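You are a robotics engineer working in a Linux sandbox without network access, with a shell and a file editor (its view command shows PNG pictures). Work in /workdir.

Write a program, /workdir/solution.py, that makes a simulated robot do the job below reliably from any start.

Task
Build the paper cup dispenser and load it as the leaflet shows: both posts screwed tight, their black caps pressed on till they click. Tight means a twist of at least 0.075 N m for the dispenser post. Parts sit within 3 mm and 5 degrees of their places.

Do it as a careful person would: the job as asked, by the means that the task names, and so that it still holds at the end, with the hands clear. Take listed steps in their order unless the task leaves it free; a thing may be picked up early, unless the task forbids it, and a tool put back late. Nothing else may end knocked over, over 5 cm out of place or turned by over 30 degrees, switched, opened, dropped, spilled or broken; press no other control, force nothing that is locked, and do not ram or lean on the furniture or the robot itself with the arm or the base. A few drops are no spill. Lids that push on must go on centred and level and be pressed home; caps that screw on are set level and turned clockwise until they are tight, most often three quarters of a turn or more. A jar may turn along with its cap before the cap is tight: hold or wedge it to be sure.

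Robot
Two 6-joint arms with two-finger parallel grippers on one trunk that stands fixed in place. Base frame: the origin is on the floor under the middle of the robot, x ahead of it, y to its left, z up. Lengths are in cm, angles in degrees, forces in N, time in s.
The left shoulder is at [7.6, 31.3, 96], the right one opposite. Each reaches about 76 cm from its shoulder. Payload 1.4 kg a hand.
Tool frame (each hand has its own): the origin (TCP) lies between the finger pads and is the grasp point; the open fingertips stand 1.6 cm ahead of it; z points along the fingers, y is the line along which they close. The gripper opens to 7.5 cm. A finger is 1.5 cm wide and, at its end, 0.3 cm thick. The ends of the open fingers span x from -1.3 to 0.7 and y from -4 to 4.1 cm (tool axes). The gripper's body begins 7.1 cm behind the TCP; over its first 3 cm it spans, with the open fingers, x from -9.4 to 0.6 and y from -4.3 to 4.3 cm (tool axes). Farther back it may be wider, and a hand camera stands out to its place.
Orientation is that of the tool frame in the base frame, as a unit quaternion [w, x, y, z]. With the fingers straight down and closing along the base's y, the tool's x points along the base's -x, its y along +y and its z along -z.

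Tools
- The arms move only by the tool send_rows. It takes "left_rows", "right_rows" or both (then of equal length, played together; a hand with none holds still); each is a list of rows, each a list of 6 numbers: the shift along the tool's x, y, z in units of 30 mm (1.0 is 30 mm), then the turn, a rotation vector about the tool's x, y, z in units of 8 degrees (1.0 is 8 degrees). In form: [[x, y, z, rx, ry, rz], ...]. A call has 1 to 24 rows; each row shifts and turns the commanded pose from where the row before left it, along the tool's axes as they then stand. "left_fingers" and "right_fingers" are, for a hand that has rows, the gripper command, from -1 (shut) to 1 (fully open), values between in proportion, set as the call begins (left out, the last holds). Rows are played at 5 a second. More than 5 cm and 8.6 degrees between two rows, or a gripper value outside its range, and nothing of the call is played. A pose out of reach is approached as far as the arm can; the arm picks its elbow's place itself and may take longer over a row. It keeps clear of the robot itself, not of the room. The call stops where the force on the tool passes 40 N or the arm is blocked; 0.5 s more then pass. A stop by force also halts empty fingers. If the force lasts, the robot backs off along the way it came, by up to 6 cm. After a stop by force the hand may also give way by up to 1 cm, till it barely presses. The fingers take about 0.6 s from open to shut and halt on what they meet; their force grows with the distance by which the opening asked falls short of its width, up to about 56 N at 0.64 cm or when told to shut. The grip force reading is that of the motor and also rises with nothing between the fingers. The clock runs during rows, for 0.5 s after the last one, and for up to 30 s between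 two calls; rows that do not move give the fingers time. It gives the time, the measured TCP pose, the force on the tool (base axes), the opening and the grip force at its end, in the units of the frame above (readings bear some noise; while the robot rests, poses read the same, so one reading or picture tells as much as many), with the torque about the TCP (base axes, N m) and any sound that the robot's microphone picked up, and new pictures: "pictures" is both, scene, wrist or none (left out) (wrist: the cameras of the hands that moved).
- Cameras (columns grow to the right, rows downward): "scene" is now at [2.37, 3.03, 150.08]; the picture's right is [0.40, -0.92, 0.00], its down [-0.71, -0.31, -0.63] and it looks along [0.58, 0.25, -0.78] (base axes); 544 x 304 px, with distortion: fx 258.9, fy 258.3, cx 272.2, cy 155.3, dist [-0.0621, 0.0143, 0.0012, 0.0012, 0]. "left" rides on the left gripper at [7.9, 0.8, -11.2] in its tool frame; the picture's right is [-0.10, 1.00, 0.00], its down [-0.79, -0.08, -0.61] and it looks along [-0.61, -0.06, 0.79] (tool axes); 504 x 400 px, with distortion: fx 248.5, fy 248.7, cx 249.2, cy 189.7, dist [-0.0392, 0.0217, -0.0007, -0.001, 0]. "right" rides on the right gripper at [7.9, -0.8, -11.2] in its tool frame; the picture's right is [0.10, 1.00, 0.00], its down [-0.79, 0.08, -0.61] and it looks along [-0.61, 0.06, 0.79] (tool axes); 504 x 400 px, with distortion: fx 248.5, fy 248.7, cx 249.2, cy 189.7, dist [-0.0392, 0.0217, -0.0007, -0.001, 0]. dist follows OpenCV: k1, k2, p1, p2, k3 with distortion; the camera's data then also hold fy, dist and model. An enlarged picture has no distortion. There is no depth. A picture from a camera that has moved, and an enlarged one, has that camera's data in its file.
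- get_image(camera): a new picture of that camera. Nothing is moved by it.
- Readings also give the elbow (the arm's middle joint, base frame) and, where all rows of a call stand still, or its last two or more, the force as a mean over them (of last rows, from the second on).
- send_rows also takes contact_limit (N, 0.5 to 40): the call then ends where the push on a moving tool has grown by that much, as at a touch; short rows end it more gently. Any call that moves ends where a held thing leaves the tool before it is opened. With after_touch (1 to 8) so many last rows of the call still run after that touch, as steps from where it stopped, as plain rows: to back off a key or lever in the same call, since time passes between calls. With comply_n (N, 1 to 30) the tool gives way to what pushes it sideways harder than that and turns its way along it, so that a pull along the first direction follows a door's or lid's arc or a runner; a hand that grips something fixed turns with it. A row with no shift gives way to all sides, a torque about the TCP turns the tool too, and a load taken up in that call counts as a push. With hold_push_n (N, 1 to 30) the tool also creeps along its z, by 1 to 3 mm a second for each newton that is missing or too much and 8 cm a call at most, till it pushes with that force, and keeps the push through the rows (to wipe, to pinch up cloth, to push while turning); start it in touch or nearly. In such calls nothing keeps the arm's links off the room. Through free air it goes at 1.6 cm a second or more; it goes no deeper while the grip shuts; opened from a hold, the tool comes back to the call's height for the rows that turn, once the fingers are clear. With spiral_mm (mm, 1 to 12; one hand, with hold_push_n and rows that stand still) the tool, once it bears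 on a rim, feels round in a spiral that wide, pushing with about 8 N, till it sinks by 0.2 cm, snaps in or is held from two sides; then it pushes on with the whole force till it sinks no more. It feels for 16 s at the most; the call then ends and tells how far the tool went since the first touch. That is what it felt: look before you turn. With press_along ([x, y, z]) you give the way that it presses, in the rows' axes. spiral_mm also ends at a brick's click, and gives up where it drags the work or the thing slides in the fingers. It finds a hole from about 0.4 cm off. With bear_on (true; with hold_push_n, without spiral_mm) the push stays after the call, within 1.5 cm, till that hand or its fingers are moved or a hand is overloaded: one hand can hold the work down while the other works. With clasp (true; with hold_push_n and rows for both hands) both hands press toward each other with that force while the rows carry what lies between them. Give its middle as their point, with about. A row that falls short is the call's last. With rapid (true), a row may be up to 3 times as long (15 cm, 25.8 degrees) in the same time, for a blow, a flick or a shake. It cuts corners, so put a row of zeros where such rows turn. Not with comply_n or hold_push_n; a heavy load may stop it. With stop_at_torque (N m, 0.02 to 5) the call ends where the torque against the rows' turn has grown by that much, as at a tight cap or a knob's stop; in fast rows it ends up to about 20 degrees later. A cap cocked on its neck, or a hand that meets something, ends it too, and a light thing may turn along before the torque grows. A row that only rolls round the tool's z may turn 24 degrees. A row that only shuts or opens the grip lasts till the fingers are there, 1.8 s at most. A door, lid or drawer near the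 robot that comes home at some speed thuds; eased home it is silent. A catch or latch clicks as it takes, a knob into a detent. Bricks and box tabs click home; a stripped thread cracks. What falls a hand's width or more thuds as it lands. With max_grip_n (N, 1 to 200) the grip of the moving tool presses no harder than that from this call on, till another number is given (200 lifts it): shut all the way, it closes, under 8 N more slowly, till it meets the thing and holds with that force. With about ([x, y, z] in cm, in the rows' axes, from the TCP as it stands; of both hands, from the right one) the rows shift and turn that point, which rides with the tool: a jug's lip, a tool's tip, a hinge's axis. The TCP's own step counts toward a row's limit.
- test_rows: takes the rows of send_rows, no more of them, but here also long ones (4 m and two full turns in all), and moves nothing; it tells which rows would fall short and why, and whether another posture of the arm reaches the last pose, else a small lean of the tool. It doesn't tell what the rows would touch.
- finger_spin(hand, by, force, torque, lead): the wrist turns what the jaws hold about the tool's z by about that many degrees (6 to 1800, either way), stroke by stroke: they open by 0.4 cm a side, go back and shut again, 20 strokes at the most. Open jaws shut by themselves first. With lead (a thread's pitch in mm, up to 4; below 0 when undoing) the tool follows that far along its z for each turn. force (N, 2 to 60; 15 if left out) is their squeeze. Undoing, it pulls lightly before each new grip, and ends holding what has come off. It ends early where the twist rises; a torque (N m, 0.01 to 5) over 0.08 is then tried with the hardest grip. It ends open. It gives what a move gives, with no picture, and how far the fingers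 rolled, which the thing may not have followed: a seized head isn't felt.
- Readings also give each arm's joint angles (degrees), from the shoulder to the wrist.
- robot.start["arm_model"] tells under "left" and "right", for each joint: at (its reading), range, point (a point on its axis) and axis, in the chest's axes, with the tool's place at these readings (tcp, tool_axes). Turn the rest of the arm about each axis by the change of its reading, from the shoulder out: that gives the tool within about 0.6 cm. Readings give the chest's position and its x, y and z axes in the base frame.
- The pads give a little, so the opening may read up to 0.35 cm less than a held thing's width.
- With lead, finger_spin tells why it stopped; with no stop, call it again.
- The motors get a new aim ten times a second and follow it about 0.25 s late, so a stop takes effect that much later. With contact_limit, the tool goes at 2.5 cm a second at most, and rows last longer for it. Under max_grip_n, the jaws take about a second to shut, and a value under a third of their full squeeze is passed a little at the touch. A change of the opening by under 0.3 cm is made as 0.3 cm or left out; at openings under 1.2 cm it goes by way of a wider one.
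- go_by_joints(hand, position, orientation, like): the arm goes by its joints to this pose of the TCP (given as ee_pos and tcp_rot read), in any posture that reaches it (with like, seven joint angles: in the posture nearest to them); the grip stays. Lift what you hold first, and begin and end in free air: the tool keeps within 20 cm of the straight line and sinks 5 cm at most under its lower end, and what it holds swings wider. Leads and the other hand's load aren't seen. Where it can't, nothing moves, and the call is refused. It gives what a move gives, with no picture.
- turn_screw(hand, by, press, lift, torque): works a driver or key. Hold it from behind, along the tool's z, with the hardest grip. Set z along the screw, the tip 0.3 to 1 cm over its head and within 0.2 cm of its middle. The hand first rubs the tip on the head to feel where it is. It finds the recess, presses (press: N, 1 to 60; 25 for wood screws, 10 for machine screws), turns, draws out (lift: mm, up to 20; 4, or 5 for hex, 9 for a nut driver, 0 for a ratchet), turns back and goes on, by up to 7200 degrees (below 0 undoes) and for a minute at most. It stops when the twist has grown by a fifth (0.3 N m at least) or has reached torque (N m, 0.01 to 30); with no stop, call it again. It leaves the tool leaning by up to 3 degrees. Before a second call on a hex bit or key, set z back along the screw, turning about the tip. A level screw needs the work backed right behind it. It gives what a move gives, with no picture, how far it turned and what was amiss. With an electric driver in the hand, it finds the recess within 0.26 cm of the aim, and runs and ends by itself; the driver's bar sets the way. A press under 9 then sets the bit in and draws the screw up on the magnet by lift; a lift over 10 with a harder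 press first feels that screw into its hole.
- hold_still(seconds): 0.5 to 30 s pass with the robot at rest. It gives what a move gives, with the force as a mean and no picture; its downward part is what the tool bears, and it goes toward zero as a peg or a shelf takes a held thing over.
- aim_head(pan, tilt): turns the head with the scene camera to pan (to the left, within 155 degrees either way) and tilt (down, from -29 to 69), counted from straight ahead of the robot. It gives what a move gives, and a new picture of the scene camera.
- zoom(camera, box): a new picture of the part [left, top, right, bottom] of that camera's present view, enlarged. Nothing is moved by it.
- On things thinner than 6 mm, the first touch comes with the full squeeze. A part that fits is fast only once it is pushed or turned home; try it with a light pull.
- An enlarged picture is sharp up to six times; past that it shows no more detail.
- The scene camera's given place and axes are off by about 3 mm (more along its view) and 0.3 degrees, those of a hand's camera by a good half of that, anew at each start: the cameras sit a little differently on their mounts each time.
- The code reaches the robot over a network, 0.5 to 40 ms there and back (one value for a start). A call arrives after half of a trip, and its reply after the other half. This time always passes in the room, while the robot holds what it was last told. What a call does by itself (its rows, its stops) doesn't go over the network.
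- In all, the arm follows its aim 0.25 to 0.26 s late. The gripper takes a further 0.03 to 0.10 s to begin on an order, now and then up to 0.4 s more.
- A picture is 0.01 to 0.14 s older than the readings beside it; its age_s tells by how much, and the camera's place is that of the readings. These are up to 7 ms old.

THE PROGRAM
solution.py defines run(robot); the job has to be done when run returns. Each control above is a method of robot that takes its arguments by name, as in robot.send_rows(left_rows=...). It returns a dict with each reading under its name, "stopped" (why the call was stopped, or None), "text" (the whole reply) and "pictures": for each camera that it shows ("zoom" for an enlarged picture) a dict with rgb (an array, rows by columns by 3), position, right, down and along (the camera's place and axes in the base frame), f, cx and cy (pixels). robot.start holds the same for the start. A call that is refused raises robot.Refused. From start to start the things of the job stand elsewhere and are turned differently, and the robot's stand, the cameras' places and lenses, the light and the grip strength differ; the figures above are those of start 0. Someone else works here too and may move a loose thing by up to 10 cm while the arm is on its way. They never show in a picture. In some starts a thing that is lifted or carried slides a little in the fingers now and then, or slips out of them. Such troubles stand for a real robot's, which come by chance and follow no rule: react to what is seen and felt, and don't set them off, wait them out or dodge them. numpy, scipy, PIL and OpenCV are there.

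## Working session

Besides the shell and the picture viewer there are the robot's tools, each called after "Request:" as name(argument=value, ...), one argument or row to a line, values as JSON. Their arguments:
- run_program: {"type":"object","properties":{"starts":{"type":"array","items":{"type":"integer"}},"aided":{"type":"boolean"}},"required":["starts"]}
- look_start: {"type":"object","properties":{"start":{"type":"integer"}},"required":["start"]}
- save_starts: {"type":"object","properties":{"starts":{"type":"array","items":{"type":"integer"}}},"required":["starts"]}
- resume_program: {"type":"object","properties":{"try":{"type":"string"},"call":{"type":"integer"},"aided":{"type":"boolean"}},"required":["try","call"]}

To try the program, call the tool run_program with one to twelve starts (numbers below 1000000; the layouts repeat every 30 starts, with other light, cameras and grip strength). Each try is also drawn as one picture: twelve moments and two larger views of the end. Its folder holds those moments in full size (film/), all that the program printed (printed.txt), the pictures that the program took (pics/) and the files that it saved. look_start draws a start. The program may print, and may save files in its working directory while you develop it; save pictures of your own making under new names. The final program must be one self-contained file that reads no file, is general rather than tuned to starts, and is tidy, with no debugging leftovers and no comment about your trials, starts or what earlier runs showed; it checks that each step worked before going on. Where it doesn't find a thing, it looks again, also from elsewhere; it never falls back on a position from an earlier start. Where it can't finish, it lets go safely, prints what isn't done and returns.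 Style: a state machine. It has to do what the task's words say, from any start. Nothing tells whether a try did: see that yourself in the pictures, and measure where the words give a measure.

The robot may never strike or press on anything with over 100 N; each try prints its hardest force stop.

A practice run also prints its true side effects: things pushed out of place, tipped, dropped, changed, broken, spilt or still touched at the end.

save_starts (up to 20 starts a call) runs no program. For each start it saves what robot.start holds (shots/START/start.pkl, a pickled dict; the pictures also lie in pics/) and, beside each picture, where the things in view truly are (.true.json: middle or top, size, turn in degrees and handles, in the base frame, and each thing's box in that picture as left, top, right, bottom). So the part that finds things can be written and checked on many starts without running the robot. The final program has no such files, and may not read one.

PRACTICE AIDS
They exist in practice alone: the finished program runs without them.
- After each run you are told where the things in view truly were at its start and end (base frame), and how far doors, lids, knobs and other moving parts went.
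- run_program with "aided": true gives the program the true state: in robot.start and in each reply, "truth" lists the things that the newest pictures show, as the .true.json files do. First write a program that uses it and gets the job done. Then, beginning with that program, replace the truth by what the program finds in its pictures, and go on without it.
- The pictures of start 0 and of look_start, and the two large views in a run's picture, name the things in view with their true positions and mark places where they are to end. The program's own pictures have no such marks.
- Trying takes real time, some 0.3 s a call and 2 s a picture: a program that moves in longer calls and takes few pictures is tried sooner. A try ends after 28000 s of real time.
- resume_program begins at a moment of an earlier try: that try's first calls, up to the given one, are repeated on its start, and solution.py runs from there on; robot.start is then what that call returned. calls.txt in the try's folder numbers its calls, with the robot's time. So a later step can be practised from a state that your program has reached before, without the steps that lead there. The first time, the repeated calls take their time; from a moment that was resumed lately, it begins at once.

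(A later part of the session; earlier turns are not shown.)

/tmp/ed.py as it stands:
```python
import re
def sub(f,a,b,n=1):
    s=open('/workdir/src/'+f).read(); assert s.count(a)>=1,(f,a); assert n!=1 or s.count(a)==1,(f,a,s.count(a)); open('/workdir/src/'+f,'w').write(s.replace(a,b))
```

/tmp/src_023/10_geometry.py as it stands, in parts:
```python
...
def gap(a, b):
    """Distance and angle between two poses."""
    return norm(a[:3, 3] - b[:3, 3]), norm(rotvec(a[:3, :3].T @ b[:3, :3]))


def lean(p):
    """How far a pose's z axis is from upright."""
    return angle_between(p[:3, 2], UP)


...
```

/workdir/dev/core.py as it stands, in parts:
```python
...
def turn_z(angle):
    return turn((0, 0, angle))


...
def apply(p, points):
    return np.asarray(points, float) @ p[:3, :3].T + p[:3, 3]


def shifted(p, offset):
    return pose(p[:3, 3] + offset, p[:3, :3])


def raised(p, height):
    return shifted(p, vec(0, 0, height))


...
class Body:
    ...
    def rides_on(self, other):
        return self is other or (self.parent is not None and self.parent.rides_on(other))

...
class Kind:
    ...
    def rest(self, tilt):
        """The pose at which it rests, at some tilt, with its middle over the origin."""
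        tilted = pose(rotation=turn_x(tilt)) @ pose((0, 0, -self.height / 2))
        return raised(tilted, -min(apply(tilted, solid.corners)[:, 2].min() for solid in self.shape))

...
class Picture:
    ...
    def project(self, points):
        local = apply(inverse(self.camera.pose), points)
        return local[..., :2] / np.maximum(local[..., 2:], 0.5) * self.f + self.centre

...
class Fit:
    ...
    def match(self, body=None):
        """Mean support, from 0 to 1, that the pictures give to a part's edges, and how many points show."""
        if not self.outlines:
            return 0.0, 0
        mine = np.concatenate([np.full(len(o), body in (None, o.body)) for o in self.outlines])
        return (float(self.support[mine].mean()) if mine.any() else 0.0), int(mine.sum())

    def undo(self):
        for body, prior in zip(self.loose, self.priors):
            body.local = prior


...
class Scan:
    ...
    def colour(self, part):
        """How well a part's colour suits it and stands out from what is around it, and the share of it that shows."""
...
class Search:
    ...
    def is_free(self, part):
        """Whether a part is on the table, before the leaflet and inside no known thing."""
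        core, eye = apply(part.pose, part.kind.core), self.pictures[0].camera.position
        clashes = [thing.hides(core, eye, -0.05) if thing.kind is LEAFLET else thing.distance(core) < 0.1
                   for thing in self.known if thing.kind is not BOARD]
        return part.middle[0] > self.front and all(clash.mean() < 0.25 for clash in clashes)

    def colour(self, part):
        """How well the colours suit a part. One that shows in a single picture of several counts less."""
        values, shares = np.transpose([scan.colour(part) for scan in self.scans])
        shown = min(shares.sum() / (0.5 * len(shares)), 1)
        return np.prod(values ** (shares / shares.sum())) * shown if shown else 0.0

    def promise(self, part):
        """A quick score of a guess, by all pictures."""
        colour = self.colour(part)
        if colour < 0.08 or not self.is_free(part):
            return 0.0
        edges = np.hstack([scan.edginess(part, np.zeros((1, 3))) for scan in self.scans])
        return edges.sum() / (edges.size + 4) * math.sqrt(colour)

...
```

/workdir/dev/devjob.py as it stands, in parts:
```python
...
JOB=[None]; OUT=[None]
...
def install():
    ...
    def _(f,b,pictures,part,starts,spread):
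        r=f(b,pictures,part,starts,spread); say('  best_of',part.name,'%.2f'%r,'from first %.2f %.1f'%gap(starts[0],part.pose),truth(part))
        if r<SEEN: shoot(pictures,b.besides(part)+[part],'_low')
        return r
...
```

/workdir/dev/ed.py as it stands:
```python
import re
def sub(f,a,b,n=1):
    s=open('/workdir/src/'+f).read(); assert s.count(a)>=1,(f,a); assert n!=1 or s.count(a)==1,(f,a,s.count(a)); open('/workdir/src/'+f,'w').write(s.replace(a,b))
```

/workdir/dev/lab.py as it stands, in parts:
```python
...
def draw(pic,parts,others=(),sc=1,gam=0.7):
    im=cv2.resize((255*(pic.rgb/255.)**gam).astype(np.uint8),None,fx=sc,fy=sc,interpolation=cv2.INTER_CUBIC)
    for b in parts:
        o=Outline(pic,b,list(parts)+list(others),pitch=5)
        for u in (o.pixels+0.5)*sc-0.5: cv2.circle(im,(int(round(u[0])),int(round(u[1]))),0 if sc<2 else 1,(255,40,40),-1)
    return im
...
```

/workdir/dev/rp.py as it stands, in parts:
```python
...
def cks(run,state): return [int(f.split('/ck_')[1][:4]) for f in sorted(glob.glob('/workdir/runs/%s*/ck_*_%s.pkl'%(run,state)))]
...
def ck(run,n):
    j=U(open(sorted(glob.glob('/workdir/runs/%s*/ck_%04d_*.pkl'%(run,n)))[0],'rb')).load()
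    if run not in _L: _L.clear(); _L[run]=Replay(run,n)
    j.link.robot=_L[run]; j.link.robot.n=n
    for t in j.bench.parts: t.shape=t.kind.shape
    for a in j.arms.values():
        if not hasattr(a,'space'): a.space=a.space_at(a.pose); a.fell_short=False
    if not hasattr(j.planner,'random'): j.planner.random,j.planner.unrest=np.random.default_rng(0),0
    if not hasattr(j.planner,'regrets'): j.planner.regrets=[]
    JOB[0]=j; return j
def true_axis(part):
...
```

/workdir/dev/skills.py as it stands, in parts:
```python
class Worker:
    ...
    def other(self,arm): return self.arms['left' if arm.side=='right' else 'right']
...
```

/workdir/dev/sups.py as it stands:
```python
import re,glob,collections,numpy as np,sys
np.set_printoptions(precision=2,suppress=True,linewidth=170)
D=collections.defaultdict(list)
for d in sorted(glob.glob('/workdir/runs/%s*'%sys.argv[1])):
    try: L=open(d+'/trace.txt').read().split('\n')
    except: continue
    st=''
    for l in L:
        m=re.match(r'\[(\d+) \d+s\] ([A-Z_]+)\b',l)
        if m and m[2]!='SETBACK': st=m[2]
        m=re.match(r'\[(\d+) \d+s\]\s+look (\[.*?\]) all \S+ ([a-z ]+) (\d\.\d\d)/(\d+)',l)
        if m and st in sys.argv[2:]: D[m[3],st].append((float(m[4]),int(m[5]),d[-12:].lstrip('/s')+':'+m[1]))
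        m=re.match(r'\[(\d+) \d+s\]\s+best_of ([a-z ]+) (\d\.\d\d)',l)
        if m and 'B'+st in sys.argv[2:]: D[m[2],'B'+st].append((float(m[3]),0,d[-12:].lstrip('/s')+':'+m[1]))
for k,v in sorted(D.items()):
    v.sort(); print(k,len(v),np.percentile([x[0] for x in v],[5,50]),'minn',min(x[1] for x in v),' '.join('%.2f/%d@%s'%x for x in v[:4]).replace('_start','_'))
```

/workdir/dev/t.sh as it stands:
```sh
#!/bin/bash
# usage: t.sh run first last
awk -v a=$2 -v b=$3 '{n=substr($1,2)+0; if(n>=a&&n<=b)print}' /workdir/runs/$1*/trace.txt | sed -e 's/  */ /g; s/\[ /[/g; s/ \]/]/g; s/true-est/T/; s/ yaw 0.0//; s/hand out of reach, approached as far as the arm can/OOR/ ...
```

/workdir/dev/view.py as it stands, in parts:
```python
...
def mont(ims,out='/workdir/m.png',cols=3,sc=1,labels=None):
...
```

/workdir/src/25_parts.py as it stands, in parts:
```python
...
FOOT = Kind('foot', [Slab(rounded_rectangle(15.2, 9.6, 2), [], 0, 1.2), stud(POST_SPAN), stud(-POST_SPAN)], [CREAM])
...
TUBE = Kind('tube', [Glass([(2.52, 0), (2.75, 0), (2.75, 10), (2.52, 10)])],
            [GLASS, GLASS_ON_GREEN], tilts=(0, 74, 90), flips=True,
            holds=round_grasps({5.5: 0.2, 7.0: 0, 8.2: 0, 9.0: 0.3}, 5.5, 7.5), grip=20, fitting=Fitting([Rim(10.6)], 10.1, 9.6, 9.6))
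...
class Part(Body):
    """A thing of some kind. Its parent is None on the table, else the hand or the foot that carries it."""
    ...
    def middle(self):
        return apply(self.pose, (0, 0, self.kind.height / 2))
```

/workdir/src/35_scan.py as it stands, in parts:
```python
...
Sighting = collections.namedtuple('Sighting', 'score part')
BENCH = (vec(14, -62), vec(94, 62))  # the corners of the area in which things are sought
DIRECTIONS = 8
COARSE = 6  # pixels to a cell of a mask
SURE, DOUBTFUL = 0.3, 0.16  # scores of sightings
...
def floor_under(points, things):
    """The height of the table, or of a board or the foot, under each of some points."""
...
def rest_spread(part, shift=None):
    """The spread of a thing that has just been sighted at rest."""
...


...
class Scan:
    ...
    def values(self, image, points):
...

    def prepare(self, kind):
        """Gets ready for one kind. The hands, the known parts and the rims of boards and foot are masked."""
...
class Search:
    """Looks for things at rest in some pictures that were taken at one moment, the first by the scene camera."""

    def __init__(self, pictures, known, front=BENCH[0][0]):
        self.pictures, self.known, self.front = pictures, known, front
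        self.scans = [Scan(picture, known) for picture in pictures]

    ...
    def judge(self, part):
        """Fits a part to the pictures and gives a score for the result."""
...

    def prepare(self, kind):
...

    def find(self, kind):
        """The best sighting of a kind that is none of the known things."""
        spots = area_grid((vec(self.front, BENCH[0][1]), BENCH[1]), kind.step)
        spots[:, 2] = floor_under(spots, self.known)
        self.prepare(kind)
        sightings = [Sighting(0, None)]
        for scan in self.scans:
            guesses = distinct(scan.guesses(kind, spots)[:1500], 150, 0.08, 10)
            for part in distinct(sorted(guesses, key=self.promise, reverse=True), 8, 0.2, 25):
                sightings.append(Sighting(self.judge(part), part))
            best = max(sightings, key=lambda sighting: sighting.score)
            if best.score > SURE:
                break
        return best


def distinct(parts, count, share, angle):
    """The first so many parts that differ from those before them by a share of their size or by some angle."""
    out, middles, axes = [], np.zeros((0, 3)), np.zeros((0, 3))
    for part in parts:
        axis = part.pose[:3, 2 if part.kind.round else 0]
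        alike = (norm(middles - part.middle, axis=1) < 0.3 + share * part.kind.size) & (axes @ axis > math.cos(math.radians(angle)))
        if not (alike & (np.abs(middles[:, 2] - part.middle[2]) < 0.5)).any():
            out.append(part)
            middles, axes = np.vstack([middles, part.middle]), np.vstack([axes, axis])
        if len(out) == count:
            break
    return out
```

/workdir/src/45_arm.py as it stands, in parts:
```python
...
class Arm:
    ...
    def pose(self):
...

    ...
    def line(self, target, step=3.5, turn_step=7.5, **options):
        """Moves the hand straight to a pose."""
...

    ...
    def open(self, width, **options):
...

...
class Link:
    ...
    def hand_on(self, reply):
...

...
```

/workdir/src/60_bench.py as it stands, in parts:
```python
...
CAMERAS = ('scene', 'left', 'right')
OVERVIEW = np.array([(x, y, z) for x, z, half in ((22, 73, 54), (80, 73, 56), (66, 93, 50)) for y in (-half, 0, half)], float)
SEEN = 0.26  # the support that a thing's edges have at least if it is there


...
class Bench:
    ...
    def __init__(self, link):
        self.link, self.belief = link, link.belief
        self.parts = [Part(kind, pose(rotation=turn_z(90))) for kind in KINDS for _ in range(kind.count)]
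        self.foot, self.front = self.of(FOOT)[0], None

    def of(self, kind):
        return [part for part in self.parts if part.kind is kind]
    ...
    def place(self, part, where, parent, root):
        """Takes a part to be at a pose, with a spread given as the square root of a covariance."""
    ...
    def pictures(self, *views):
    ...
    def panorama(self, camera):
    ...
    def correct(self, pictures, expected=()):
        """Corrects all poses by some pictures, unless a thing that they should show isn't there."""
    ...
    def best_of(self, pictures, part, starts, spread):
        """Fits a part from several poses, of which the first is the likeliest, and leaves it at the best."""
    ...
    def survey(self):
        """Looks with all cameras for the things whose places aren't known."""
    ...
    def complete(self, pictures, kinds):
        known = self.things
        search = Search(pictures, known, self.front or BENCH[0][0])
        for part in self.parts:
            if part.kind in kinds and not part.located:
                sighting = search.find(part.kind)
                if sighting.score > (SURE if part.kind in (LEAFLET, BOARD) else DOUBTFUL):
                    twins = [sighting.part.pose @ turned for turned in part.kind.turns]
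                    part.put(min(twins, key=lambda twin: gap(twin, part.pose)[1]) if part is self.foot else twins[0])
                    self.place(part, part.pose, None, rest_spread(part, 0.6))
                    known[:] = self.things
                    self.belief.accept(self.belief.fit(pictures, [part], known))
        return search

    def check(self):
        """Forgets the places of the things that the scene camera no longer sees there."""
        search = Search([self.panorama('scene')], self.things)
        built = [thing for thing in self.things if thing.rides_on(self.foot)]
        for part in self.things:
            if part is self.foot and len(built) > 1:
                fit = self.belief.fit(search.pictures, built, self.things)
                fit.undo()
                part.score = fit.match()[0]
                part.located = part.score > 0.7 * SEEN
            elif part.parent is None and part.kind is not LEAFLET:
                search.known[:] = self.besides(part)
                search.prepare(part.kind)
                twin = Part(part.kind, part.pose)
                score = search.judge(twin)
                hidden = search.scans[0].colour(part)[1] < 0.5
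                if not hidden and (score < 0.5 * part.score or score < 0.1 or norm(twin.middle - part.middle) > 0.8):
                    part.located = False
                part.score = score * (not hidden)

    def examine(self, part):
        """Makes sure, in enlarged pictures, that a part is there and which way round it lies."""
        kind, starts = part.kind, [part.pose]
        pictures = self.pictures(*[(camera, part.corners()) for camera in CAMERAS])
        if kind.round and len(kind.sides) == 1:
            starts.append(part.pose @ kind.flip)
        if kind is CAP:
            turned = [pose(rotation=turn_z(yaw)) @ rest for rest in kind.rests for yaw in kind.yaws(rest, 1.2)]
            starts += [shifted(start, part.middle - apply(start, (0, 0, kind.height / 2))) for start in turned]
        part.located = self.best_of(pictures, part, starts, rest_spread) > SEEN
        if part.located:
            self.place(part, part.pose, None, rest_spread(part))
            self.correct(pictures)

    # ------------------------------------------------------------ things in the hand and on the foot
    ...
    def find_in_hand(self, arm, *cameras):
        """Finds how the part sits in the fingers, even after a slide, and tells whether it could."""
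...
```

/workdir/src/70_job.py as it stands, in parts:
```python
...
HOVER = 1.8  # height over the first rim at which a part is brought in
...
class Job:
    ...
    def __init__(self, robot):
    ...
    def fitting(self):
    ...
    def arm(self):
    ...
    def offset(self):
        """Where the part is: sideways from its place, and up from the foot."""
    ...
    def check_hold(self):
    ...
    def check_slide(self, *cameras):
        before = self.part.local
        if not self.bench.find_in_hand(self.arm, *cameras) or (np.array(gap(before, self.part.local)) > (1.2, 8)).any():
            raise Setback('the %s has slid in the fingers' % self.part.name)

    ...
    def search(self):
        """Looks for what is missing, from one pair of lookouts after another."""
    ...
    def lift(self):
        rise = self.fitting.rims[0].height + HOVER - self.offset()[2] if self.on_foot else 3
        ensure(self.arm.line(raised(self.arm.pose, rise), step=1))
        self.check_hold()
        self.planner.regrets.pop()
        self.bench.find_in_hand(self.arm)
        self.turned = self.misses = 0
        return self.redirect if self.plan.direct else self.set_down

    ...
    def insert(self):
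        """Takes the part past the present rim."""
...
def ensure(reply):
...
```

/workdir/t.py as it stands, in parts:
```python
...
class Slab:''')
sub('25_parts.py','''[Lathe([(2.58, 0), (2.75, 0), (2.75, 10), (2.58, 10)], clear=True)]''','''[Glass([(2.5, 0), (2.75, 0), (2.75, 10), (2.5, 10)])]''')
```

View /workdir/m.png

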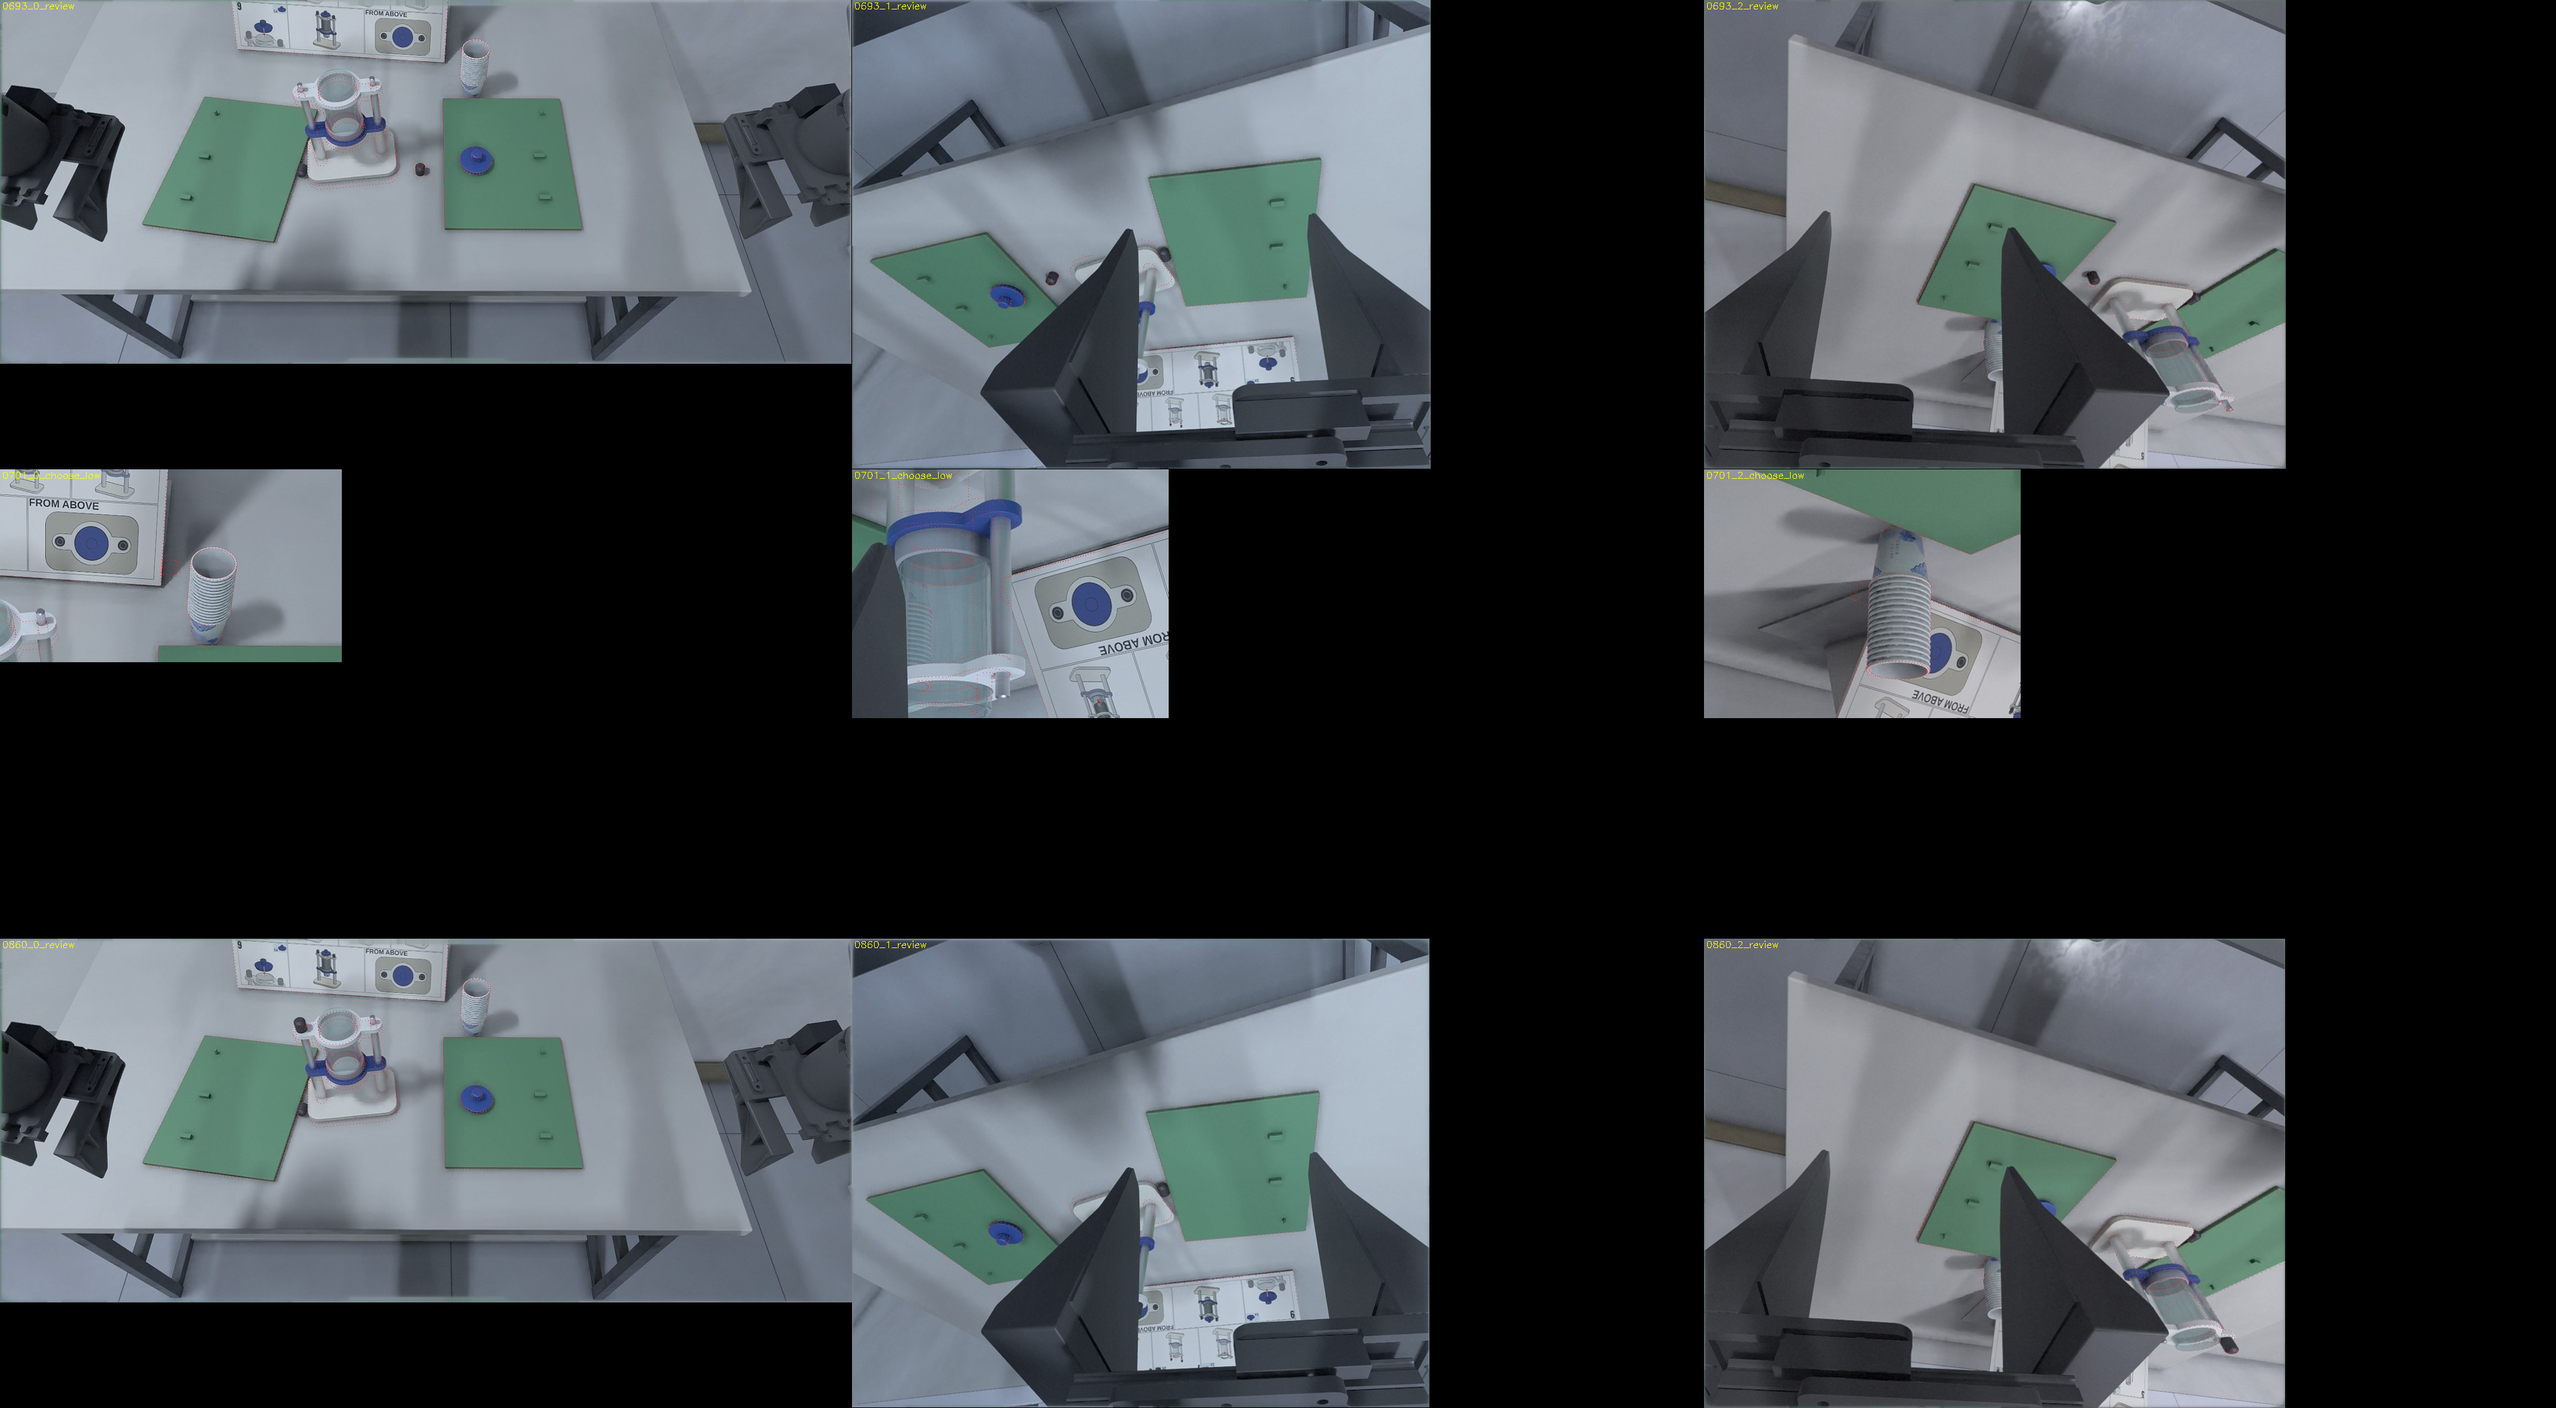

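```bash
cd /workdir; dev/t.sh 028_start212 46 67 170; dev/t.sh 028_start225 46 66 170; python dev/sups.py '02[3-8]' BCHOOSE BLOOK_AHEAD; grep -ho 'check .*' runs/02[5-8]*/trace.txt | grep -o 'foot [0-9.]*' | sort | uniq -c | awk '{printf "%s:%s ",$3,$1}'
```

```text
[46 60s] best_of post 0.59 from first 0.12 0.1 T [0.17 0.67 -0.02] tilt 0 z0 0.8
[46 60s] look ['s5', 'l6', 'r5'] all 0.73 foot 0.00/0 moved [-0.02 -0.01 -0.] 0.0 T [0.14 0.53 1.11] tilt 0 z0 0.0
[46 60s] PICK post left w 1.2 at [0. 0. 12.2] tilt 35 cost 0.2 
[50 69s] look ['l1', 'l1'] all 0.68 post 0.63/250 moved [-0.05 0.02 0.02] 0.3 T [-0.35 0.46 0.07] tilt 0 z0 0.8
[52 70s] look ['l1'] all 0.72 post 0.68/134 moved [0. 0. -0.01] 0.1 T [-0.38 0.45 0.08] tilt 0 z0 0.8
[53 71s] settle True miss [0.04 -0.03 0.01] lag [0.19 0.57 -0.24 -0.32 0.26 -0.19]
[54 73s] LIFT opening 1.1
[56 75s] best_of post 0.54 from first 1.84 5.4 T [0.07 0.65 -0.34] tilt 2 z0 0.8
[56 75s] look ['l1'] all 0.70 post 0.67/98 moved [-0.03 0.08 -0.14] 0.8 off [23.9 -13.88 1.13] lean 3.6 T [-0.03 0.55 -0.21] tilt 2 z0 0.8
[56 75s] REDIRECT
[56 75s] CARRY post left w 1.2 at [1.14 -0.17 14.07] tilt 31 cost 0.0 
[58 78s] best_of post 0.71 from first 1.39 4.9 T [-0.02 0.39 0.01] tilt 5 z0 3.5
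[58 78s] look ['l1'] all 0.62 post 0.76/105 moved [0.1 -0.1 -0.04] 0.3 off [0.61 -0.88 3.58] lean 4.5 T [-0.17 0.5 0.05] tilt 5 z0 3.5
[58 78s] SETBACK in carry post the post has slid in the fingers
[58 78s] RECOVER
[60 79s] best_of post 0.73 from first 0.10 0.8 T [-0.21 0.61 0.06] tilt 5 z0 3.9
[60 79s] look ['l1'] all 0.62 post 0.76/105 moved [-0.01 0.03 0.01] 0.2 off [0.7 -0.66 3.98] lean 4.4 T [-0.22 0.59 0.05] tilt 5 z0 3.9
[60 79s] REVIEW
[67 83s] check board 0.76 board 0.28 LOST foot 0.70 blue plate 0.15 LOST lid 0.66 white plate 0.69 cups 0.50 collar 0.02 LOST cap 0.52 cap 0.03 LOST tube 0.33 post 0.55
[46 61s] best_of post 0.50 from first 0.15 0.5 T [0.3 -0.1 0.03] tilt 0 z0 0.8
[46 61s] look ['s6', 'l6', 'r4'] all 0.69 foot 0.00/0 moved [-0.01 -0.01 -0.] 0.0 T [0.45 -0.19 1.11] tilt 0 z0 0.0
[46 61s] PICK post left w 1.2 at [0. 0. 12.2] tilt 35 cost 0.2 
[50 69s] look ['l1', 'l1'] all 0.66 post 0.60/249 moved [-0.06 -0. 0.04] 0.3 T [0.21 -0.19 0.01] tilt 0 z0 0.8
[52 70s] look ['l1'] all 0.69 post 0.62/134 moved [0.01 0. -0.02] 0.2 T [0.17 -0.2 0.03] tilt 0 z0 0.8
[56 74s] settle True miss [-0.01 0.02 -0.08] lag [0.17 0.58 0.31 0.2 -0.25 -0.3]
[57 76s] LIFT opening 1.12
[59 77s] best_of post 0.70 from first 0.06 0.6 T [0.1 -0.21 -0.1] tilt 1 z0 3.1
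[59 77s] look ['l1'] all 0.73 post 0.75/82 moved [-0. -0.01 -0.14] 0.2 off [29.05 -11.15 3.06] lean 2.0 T [0.08 -0.18 0.05] tilt 1 z0 3.1
[59 77s] REDIRECT
[59 77s] CARRY post left w 1.2 at [-0.13 0.04 12.27] tilt 35 cost 0.0 
[61 80s] best_of post 0.48 from first 2.24 8.9 T [0.89 -0.16 -0.41] tilt 4 z0 1.2
[61 80s] look ['l1'] all 0.59 post 0.63/100 moved [0.18 0.17 -0.15] 0.2 off [0.68 -1.26 1.68] lean 8.3 T [0.7 -0.3 -0.27] tilt 4 z0 1.2
[61 80s] SETBACK in carry post the post has slid in the fingers
[61 80s] RECOVER
[63 82s] best_of post 0.64 from first 0.32 2.5 T [0.4 -0.19 -0.09] tilt 4 z0 3.5
[63 82s] look ['l1'] all 0.61 post 0.67/106 moved [0.01 -0.05 0.] 0.4 off [0.5 -0.98 3.65] lean 5.4 T [0.33 -0.12 -0.09] tilt 4 z0 3.5
[63 82s] REVIEW
('blue plate', 'BCHOOSE') 27 [0.6  0.74] minn 0 0.59/0@026_133:256 0.59/0@027_183:233 0.64/0@023_110:222 0.67/0@028_239:237
('cap', 'BCHOOSE') 94 [0.35 0.53] minn 0 0.26/0@028_212:701 0.26/0@028_212:801 0.30/0@028_212:865 0.33/0@028_212:874
('collar', 'BCHOOSE') 30 [0.56 0.66] minn 0 0.53/0@023_110:776 0.54/0@028_225:350 0.58/0@028_239:324 0.60/0@026_179:384
('cups', 'BCHOOSE') 24 [0.49 0.57] minn 0 0.46/0@028_239:746 0.49/0@027_180:675 0.49/0@028_225:708 0.54/0@026_133:706
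('cups', 'BLOOK_AHEAD') 1 [0.49 0.49] minn 0 0.49/0@025_144:43
('lid', 'BCHOOSE') 21 [0.54 0.58] minn 0 0.51/0@027_191:851 0.54/0@027_184:790 0.54/0@028_225:814 0.55/0@023_91:810
('post', 'BCHOOSE') 81 [0.42 0.52] minn 0 0.37/0@028_213:43 0.40/0@027_183:46 0.40/0@028_216:157 0.40/0@028_220:141
('tube', 'BCHOOSE') 28 [0.33 0.39] minn 0 0.29/0@026_133:410 0.33/0@027_182:424 0.34/0@025_144:424 0.34/0@025_149:384
('white plate', 'BCHOOSE') 32 [0.56 0.7 ] minn 0 0.41/0@028_220:467 0.55/0@028_213:480 0.57/0@026_133:502 0.57/0@027_180:463
0.26:2 0.28:2 0.29:1 0.41:1 0.43:1 0.45:1 0.51:12 0.52:11 0.53:7 0.54:4 0.55:13 0.56:15 0.57:20 0.58:21 0.59:24 0.60:12 0.61:13 0.62:22 0.63:15 0.64:16 0.65:15 0.66:7 0.67:6 0.68:6 0.69:4 0.70:4 
```

```bash
cd /workdir; cat > /tmp/e.py <<'E'
import sys; sys.path.insert(0,'dev')
from ed import sub
sub('70_job.py','''        rise = self.fitting.rims[0].height + HOVER - self.offset()[2] if self.on_foot else 3
        ensure(self.arm.line(raised(self.arm.pose, rise), step=1))
        self.check_hold()
        self.planner.regrets.pop()
        self.bench.find_in_hand(self.arm)
''','''        """Lifts the part clear of what it stood on, and again if it has slid back down in the fingers."""
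        clear = self.part.bottom + (self.fitting.rims[0].height + HOVER - self.offset()[2] if self.on_foot else 3)
        for _ in range(3):
            ensure(self.arm.line(raised(self.arm.pose, clear - self.part.bottom), step=1))
            self.check_hold()
            self.bench.find_in_hand(self.arm)
            if self.part.bottom > clear - 1.2:
                break
        self.planner.regrets.pop()
''')
sub('25_parts.py','''        return apply(self.pose, (0, 0, self.kind.height / 2))''','''        return apply(self.pose, (0, 0, self.kind.height / 2))

    @property
    def bottom(self):
        return apply(self.pose, self.shape[0].corners)[:, 2].min()''')
sub('35_scan.py','''    def __init__(self, pictures, known, front=BENCH[0][0]):
        self.pictures, self.known, self.front = pictures, known, front
''','''    def __init__(self, pictures, known, front=BENCH[0][0], phantoms=()):
        self.pictures, self.known, self.front, self.phantoms = pictures, known, front, phantoms
''')
sub('35_scan.py','''        spots[:, 2] = floor_under(spots, self.known)
        self.prepare(kind)
''','''        if kind.grasps:
            spots = spots[cdist(spots[:, :2], [base[:2] for base in ARM_BASE.values()]).min(1) < REACH]
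        spots[:, 2] = floor_under(spots, self.known)
        self.prepare(kind)
''')
sub('35_scan.py','''                sightings.append(Sighting(self.judge(part), part))
''','''                sightings.append(Sighting(self.judge(part) * (0.5 if is_among(part, self.phantoms) else 1), part))
''')
sub('35_scan.py','''def distinct(parts''','''def is_among(part, others):
    return any(other.kind is part.kind and norm(other.middle - part.middle) < 1.5 for other in others)


def distinct(parts''')
sub('35_scan.py','''DIRECTIONS = 8
''','''REACH = 75  # from a shoulder, along the table
DIRECTIONS = 8
''')
sub('60_bench.py','''        self.foot, self.front = self.of(FOOT)[0], None
''','''        self.foot, self.front = self.of(FOOT)[0], None
        self.phantoms = []  # sightings that a closer look didn't bear out
''')
sub('60_bench.py','''self.front or BENCH[0][0])''','''self.front or BENCH[0][0], self.phantoms)''')
sub('60_bench.py','''        part.located = self.best_of(pictures, part, starts, rest_spread) > SEEN
        if part.located:
            self.place(part, part.pose, None, rest_spread(part))
            self.correct(pictures)
''','''        needed = SEEN if kind is TUBE or is_among(part, self.phantoms) else PLAIN
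        part.located = self.best_of(pictures, part, starts, rest_spread) > needed
        if part.located:
            self.place(part, part.pose, None, rest_spread(part))
            self.correct(pictures)
        else:
            self.phantoms.append(Part(kind, part.pose))
''')
sub('60_bench.py','''SEEN = 0.26  # the support that a thing's edges have at least if it is there
''','''SEEN, PLAIN = 0.26, 0.35  # the support that a thing's edges have at least if it is there, and if it is there beyond doubt
''')
sub('60_bench.py','''                fit = self.belief.fit(search.pictures, built, self.things)
                fit.undo()
                part.score = fit.match()[0]
                part.located = part.score > 0.7 * SEEN
''','''                self.check_dispenser(search.pictures, built)
''')
sub('60_bench.py','''    def examine(self, part):''','''    def check_dispenser(self, pictures, built):
        """Follows the foot and what is built on it where they have been pushed a little, else forgets their place."""
        foot, close = self.foot, self.belief.fit(pictures, built, self.things)
        close.undo()
        wide = Fit(pictures, built, [foot], rest_spread(foot, 0.8), self.things)
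        pushed = foot.pose
        wide.undo()
        if wide.match()[0] > max(1.15 * close.match()[0], PLAIN):
            self.place(foot, pushed, None, rest_spread(foot))
            self.correct(pictures)
        foot.score = max(close.match()[0], wide.match()[0])
        foot.located = foot.score > PLAIN

    def examine(self, part):''')
E
python /tmp/e.py; python - <<'E'
import re
s=open('/workdir/dev/rp.py').read()
s=s.replace("    JOB[0]=j; return j","    if not hasattr(j.bench,'phantoms'): j.bench.phantoms=[]\n    JOB[0]=j; return j")
open('/workdir/dev/rp.py','w').write(s)
E
cat > t6.py <<'E'
import sys; sys.path.insert(0,'dev')
from rp import *
def tozoom(j):
    R=j.link.robot
    while R.L[R.n]['name']!='zoom': R.n+=1; j.link.hand_on(R.L[R.n-1]['reply'])
def tfoot(j): return [t['centre'] for t in j.link.robot.truth if 'foot' in t['name']][0]-j.foot.position
f0=Search.find
def find(s,k):
    r=f0(s,k); print('   find',k.name,'%.2f'%r.score,r.part and r.part.middle); return r
Search.find=find
run='028_start212'
for shift in((0,0,0),(5,-4,0)):
    j=ck(run,631); tozoom(j); j.foot.put(shifted(j.foot.pose,shift)); j.bench.check(); print(j.foot.located,j.foot.score,tfoot(j),[p.name for p in j.bench.missing])
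    j.bench.survey(); print(j.foot.located,tfoot(j),[p.name for p in j.bench.missing])
for run in('028_start213','028_start216','027_start185'):
  for n in cks(run,'review')[1::2]:
    j=ck(run,n)
    if len(j.fitted)==10: continue
    tozoom(j); T=j.foot.pose; b=j.bench; built=[t for t in b.things if t.rides_on(j.foot)]; pics=[b.panorama('scene')]; b.check_dispenser(pics,built); print(run,n,len(built),'%.2f'%j.foot.score,'%.2f %.1f'%gap(T,j.foot.pose),end=' | ')
    for d in(0.6,1.5,2.5):
        j.foot.put(shifted(T,(d*0.6,d*0.8,0))@pose(rotation=turn_z(2*d))); b.check_dispenser(pics,built); print('%.2f'%j.foot.score,'%.2f %.1f'%gap(T,j.foot.pose),end=' | '); j.foot.located=True
    print()
E
OMP_NUM_THREADS=1 timeout 570 python t6.py
```

```text
True 0.6054430109294852 [0.28 0.57 1.14] ['cap']
   find cap 0.15 [76.82 -4.87 73.97]
True [0.28 0.59 1.13] ['cap']
False 0.12512432252649056 [-3.69  4.82  1.14] ['foot', 'cap']
   find foot 0.36 [53.68 12.95 74.15]
   find cap 0.18 [76.83 -4.87 73.89]
True [0.25 0.61 1.11] []
028_start213 138 2 0.63 0.00 0.0 | 0.63 0.04 0.2 | 0.63 0.04 0.2 | 0.63 0.04 0.2 | 
028_start213 337 4 0.64 0.00 0.0 | 0.59 0.60 1.2 | 0.59 0.04 0.2 | 0.63 0.05 0.2 | 
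028_start213 468 6 0.55 0.00 0.0 | 0.53 0.60 1.2 | 0.53 0.08 0.2 | 0.54 0.08 0.1 | 
028_start213 661 8 0.57 0.00 0.0 | 0.57 0.60 1.2 | 0.57 0.09 0.2 | 0.33 2.50 5.0 | 
028_start213 848 10 0.58 0.00 0.0 | 0.58 0.60 1.2 | 0.58 0.07 0.3 | 0.36 0.05 0.2 | 
028_start216 146 2 0.62 0.00 0.0 | 0.62 0.05 0.1 | 0.62 0.05 0.1 | 0.62 0.05 0.2 | 
028_start216 362 4 0.62 0.00 0.0 | 0.55 0.60 1.2 | 0.55 0.03 0.1 | 0.62 0.05 0.1 | 
028_start216 481 6 0.55 0.00 0.0 | 0.53 0.60 1.2 | 0.53 0.06 0.1 | 0.55 0.05 0.1 | 
028_start216 625 8 0.56 0.00 0.0 | 0.56 0.60 1.2 | 0.56 0.05 0.2 | 0.56 0.05 0.2 | 
028_start216 758 9 0.56 0.00 0.0 | 0.56 0.60 1.2 | 0.56 0.05 0.2 | 0.56 0.05 0.2 | 
027_start185 133 2 0.66 0.00 0.0 | 0.66 0.08 0.2 | 0.66 0.09 0.2 | 0.66 0.09 0.2 | 
027_start185 325 4 0.63 0.00 0.0 | 0.57 0.60 1.2 | 0.58 0.07 0.1 | 0.62 0.08 0.1 | 
027_start185 457 6 0.53 0.00 0.0 | 0.52 0.60 1.2 | 0.52 0.06 0.1 | 0.53 0.05 0.1 | 
027_start185 609 8 0.57 0.00 0.0 | 0.57 0.60 1.2 | 0.57 0.04 0.1 | 0.58 0.04 0.1 | 
027_start185 765 10 0.60 0.00 0.0 | 0.60 0.60 1.2 | 0.60 0.03 0.1 | 0.28 2.50 5.0 | 
```

```bash
cd /workdir; cat > /tmp/e.py <<'E'
import sys; sys.path.insert(0,'dev')
from ed import sub
sub('60_bench.py','''        foot, close = self.foot, self.belief.fit(pictures, built, self.things)
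        close.undo()
        wide = Fit(pictures, built, [foot], rest_spread(foot, 0.8), self.things)
        pushed = foot.pose
        wide.undo()
        if wide.match()[0] > max(1.15 * close.match()[0], PLAIN):
            self.place(foot, pushed, None, rest_spread(foot))
            self.correct(pictures)
        foot.score = max(close.match()[0], wide.match()[0])
        foot.located = foot.score > PLAIN
''','''        foot = self.foot
        fit = Fit(pictures, built, [foot], rest_spread(foot, 0.8), self.things)
        seen_at, foot.score = foot.pose, fit.match()[0]
        fit.undo()
        foot.located = foot.score > 1.2 * PLAIN
        if foot.located and differ(foot.pose, seen_at, 0.25, 1):
            self.place(foot, seen_at, None, rest_spread(foot))
            self.correct(pictures)
''')
sub('10_geometry.py','''def lean(p):''','''def differ(a, b, distance, angle):
    return (np.array(gap(a, b)) > (distance, angle)).any()


def lean(p):''')
sub('70_job.py','''(np.array(gap(before, self.part.local)) > (1.2, 8)).any()''','''differ(before, self.part.local, 1.2, 8)''')
E
python /tmp/e.py; cat > t6.py <<'E'
import sys; sys.path.insert(0,'dev')
from rp import *
def tozoom(j):
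    R=j.link.robot
    while R.L[R.n]['name']!='zoom': R.n+=1; j.link.hand_on(R.L[R.n-1]['reply'])
run='028_start212'
j=ck(run,631); tozoom(j); b=j.bench; b.check()
wholes, panoramas = b.pictures(*[(camera,) for camera in CAMERAS]), [b.panorama(camera) for camera in CAMERAS]
for p in (wholes[:1], wholes[1:2], wholes[2:], panoramas): b.correct(p)
S=Search(panoramas,b.things,b.front); S.prepare(CAP); best=None
for yaw in range(0,360,30):
    p=Part(CAP,pose((50.2,21.2,73),turn_z(yaw))@CAP.rest(90)); pr=S.promise(p); sc=S.judge(p)
    f=Fit(panoramas,[p],[p],rest_spread(p),b.things)
    print(yaw,'promise %.2f judge %.2f'%(pr,sc),p.middle,'sup %.2f'%f.match()[0],'col %.2f'%S.colour(p),np.array([s.colour(p) for s in S.scans]).ravel(),S.is_free(p))
    if best is None or sc>best[0]: best=sc,p
ims=[]
for pic in panoramas:
    c=pic.project(best[1].middle).astype(int); ims+=[x[4*(c[1]-35):4*(c[1]+35),4*(c[0]-35):4*(c[0]+35)] for x in (draw(pic,[],sc=4),draw(pic,[best[1]],b.things,sc=4))]
mont(ims[::2]+ims[1::2])
E
OMP_NUM_THREADS=1 timeout 570 python t6.py
```

```text
0 promise 0.14 judge 0.09 [50.3  20.99 73.44] sup 0.41 col 0.33 [0.6  1.   0.54 1.   0.11 1.  ] True
30 promise 0.10 judge 0.07 [50.72 21.24 73.7 ] sup 0.40 col 0.41 [0.72 1.   0.45 1.   0.21 1.  ] True
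60 promise 0.11 judge 0.10 [50.54 21.16 73.79] sup 0.45 col 0.53 [0.81 1.   0.56 1.   0.33 1.  ] True
90 promise 0.16 judge 0.11 [50.59 21.07 73.76] sup 0.40 col 0.50 [0.77 1.   0.62 1.   0.25 1.  ] True
120 promise 0.15 judge 0.11 [50.55 21.01 73.82] sup 0.40 col 0.50 [0.71 1.   0.61 1.   0.28 1.  ] True
150 promise 0.14 judge 0.06 [50.63 21.15 73.44] sup 0.45 col 0.31 [0.63 1.   0.42 1.   0.11 1.  ] True
180 promise 0.12 judge 0.06 [50.19 21.32 73.47] sup 0.53 col 0.37 [0.71 1.   0.41 1.   0.18 1.  ] True
210 promise 0.12 judge 0.09 [50.44 21.17 73.73] sup 0.43 col 0.43 [0.78 1.   0.49 1.   0.21 1.  ] True
240 promise 0.15 judge 0.09 [50.39 21.08 73.72] sup 0.46 col 0.43 [0.76 1.   0.55 1.   0.19 1.  ] True
270 promise 0.18 judge 0.10 [50.32 21.12 73.85] sup 0.50 col 0.48 [0.79 1.   0.58 1.   0.24 1.  ] True
300 promise 0.14 judge 0.13 [50.3  21.12 73.84] sup 0.50 col 0.49 [0.8  1.   0.59 1.   0.25 1.  ] True
330 promise 0.12 judge 0.06 [50.54 20.99 73.5 ] sup 0.41 col 0.36 [0.65 1.   0.53 1.   0.13 1.  ] True
```

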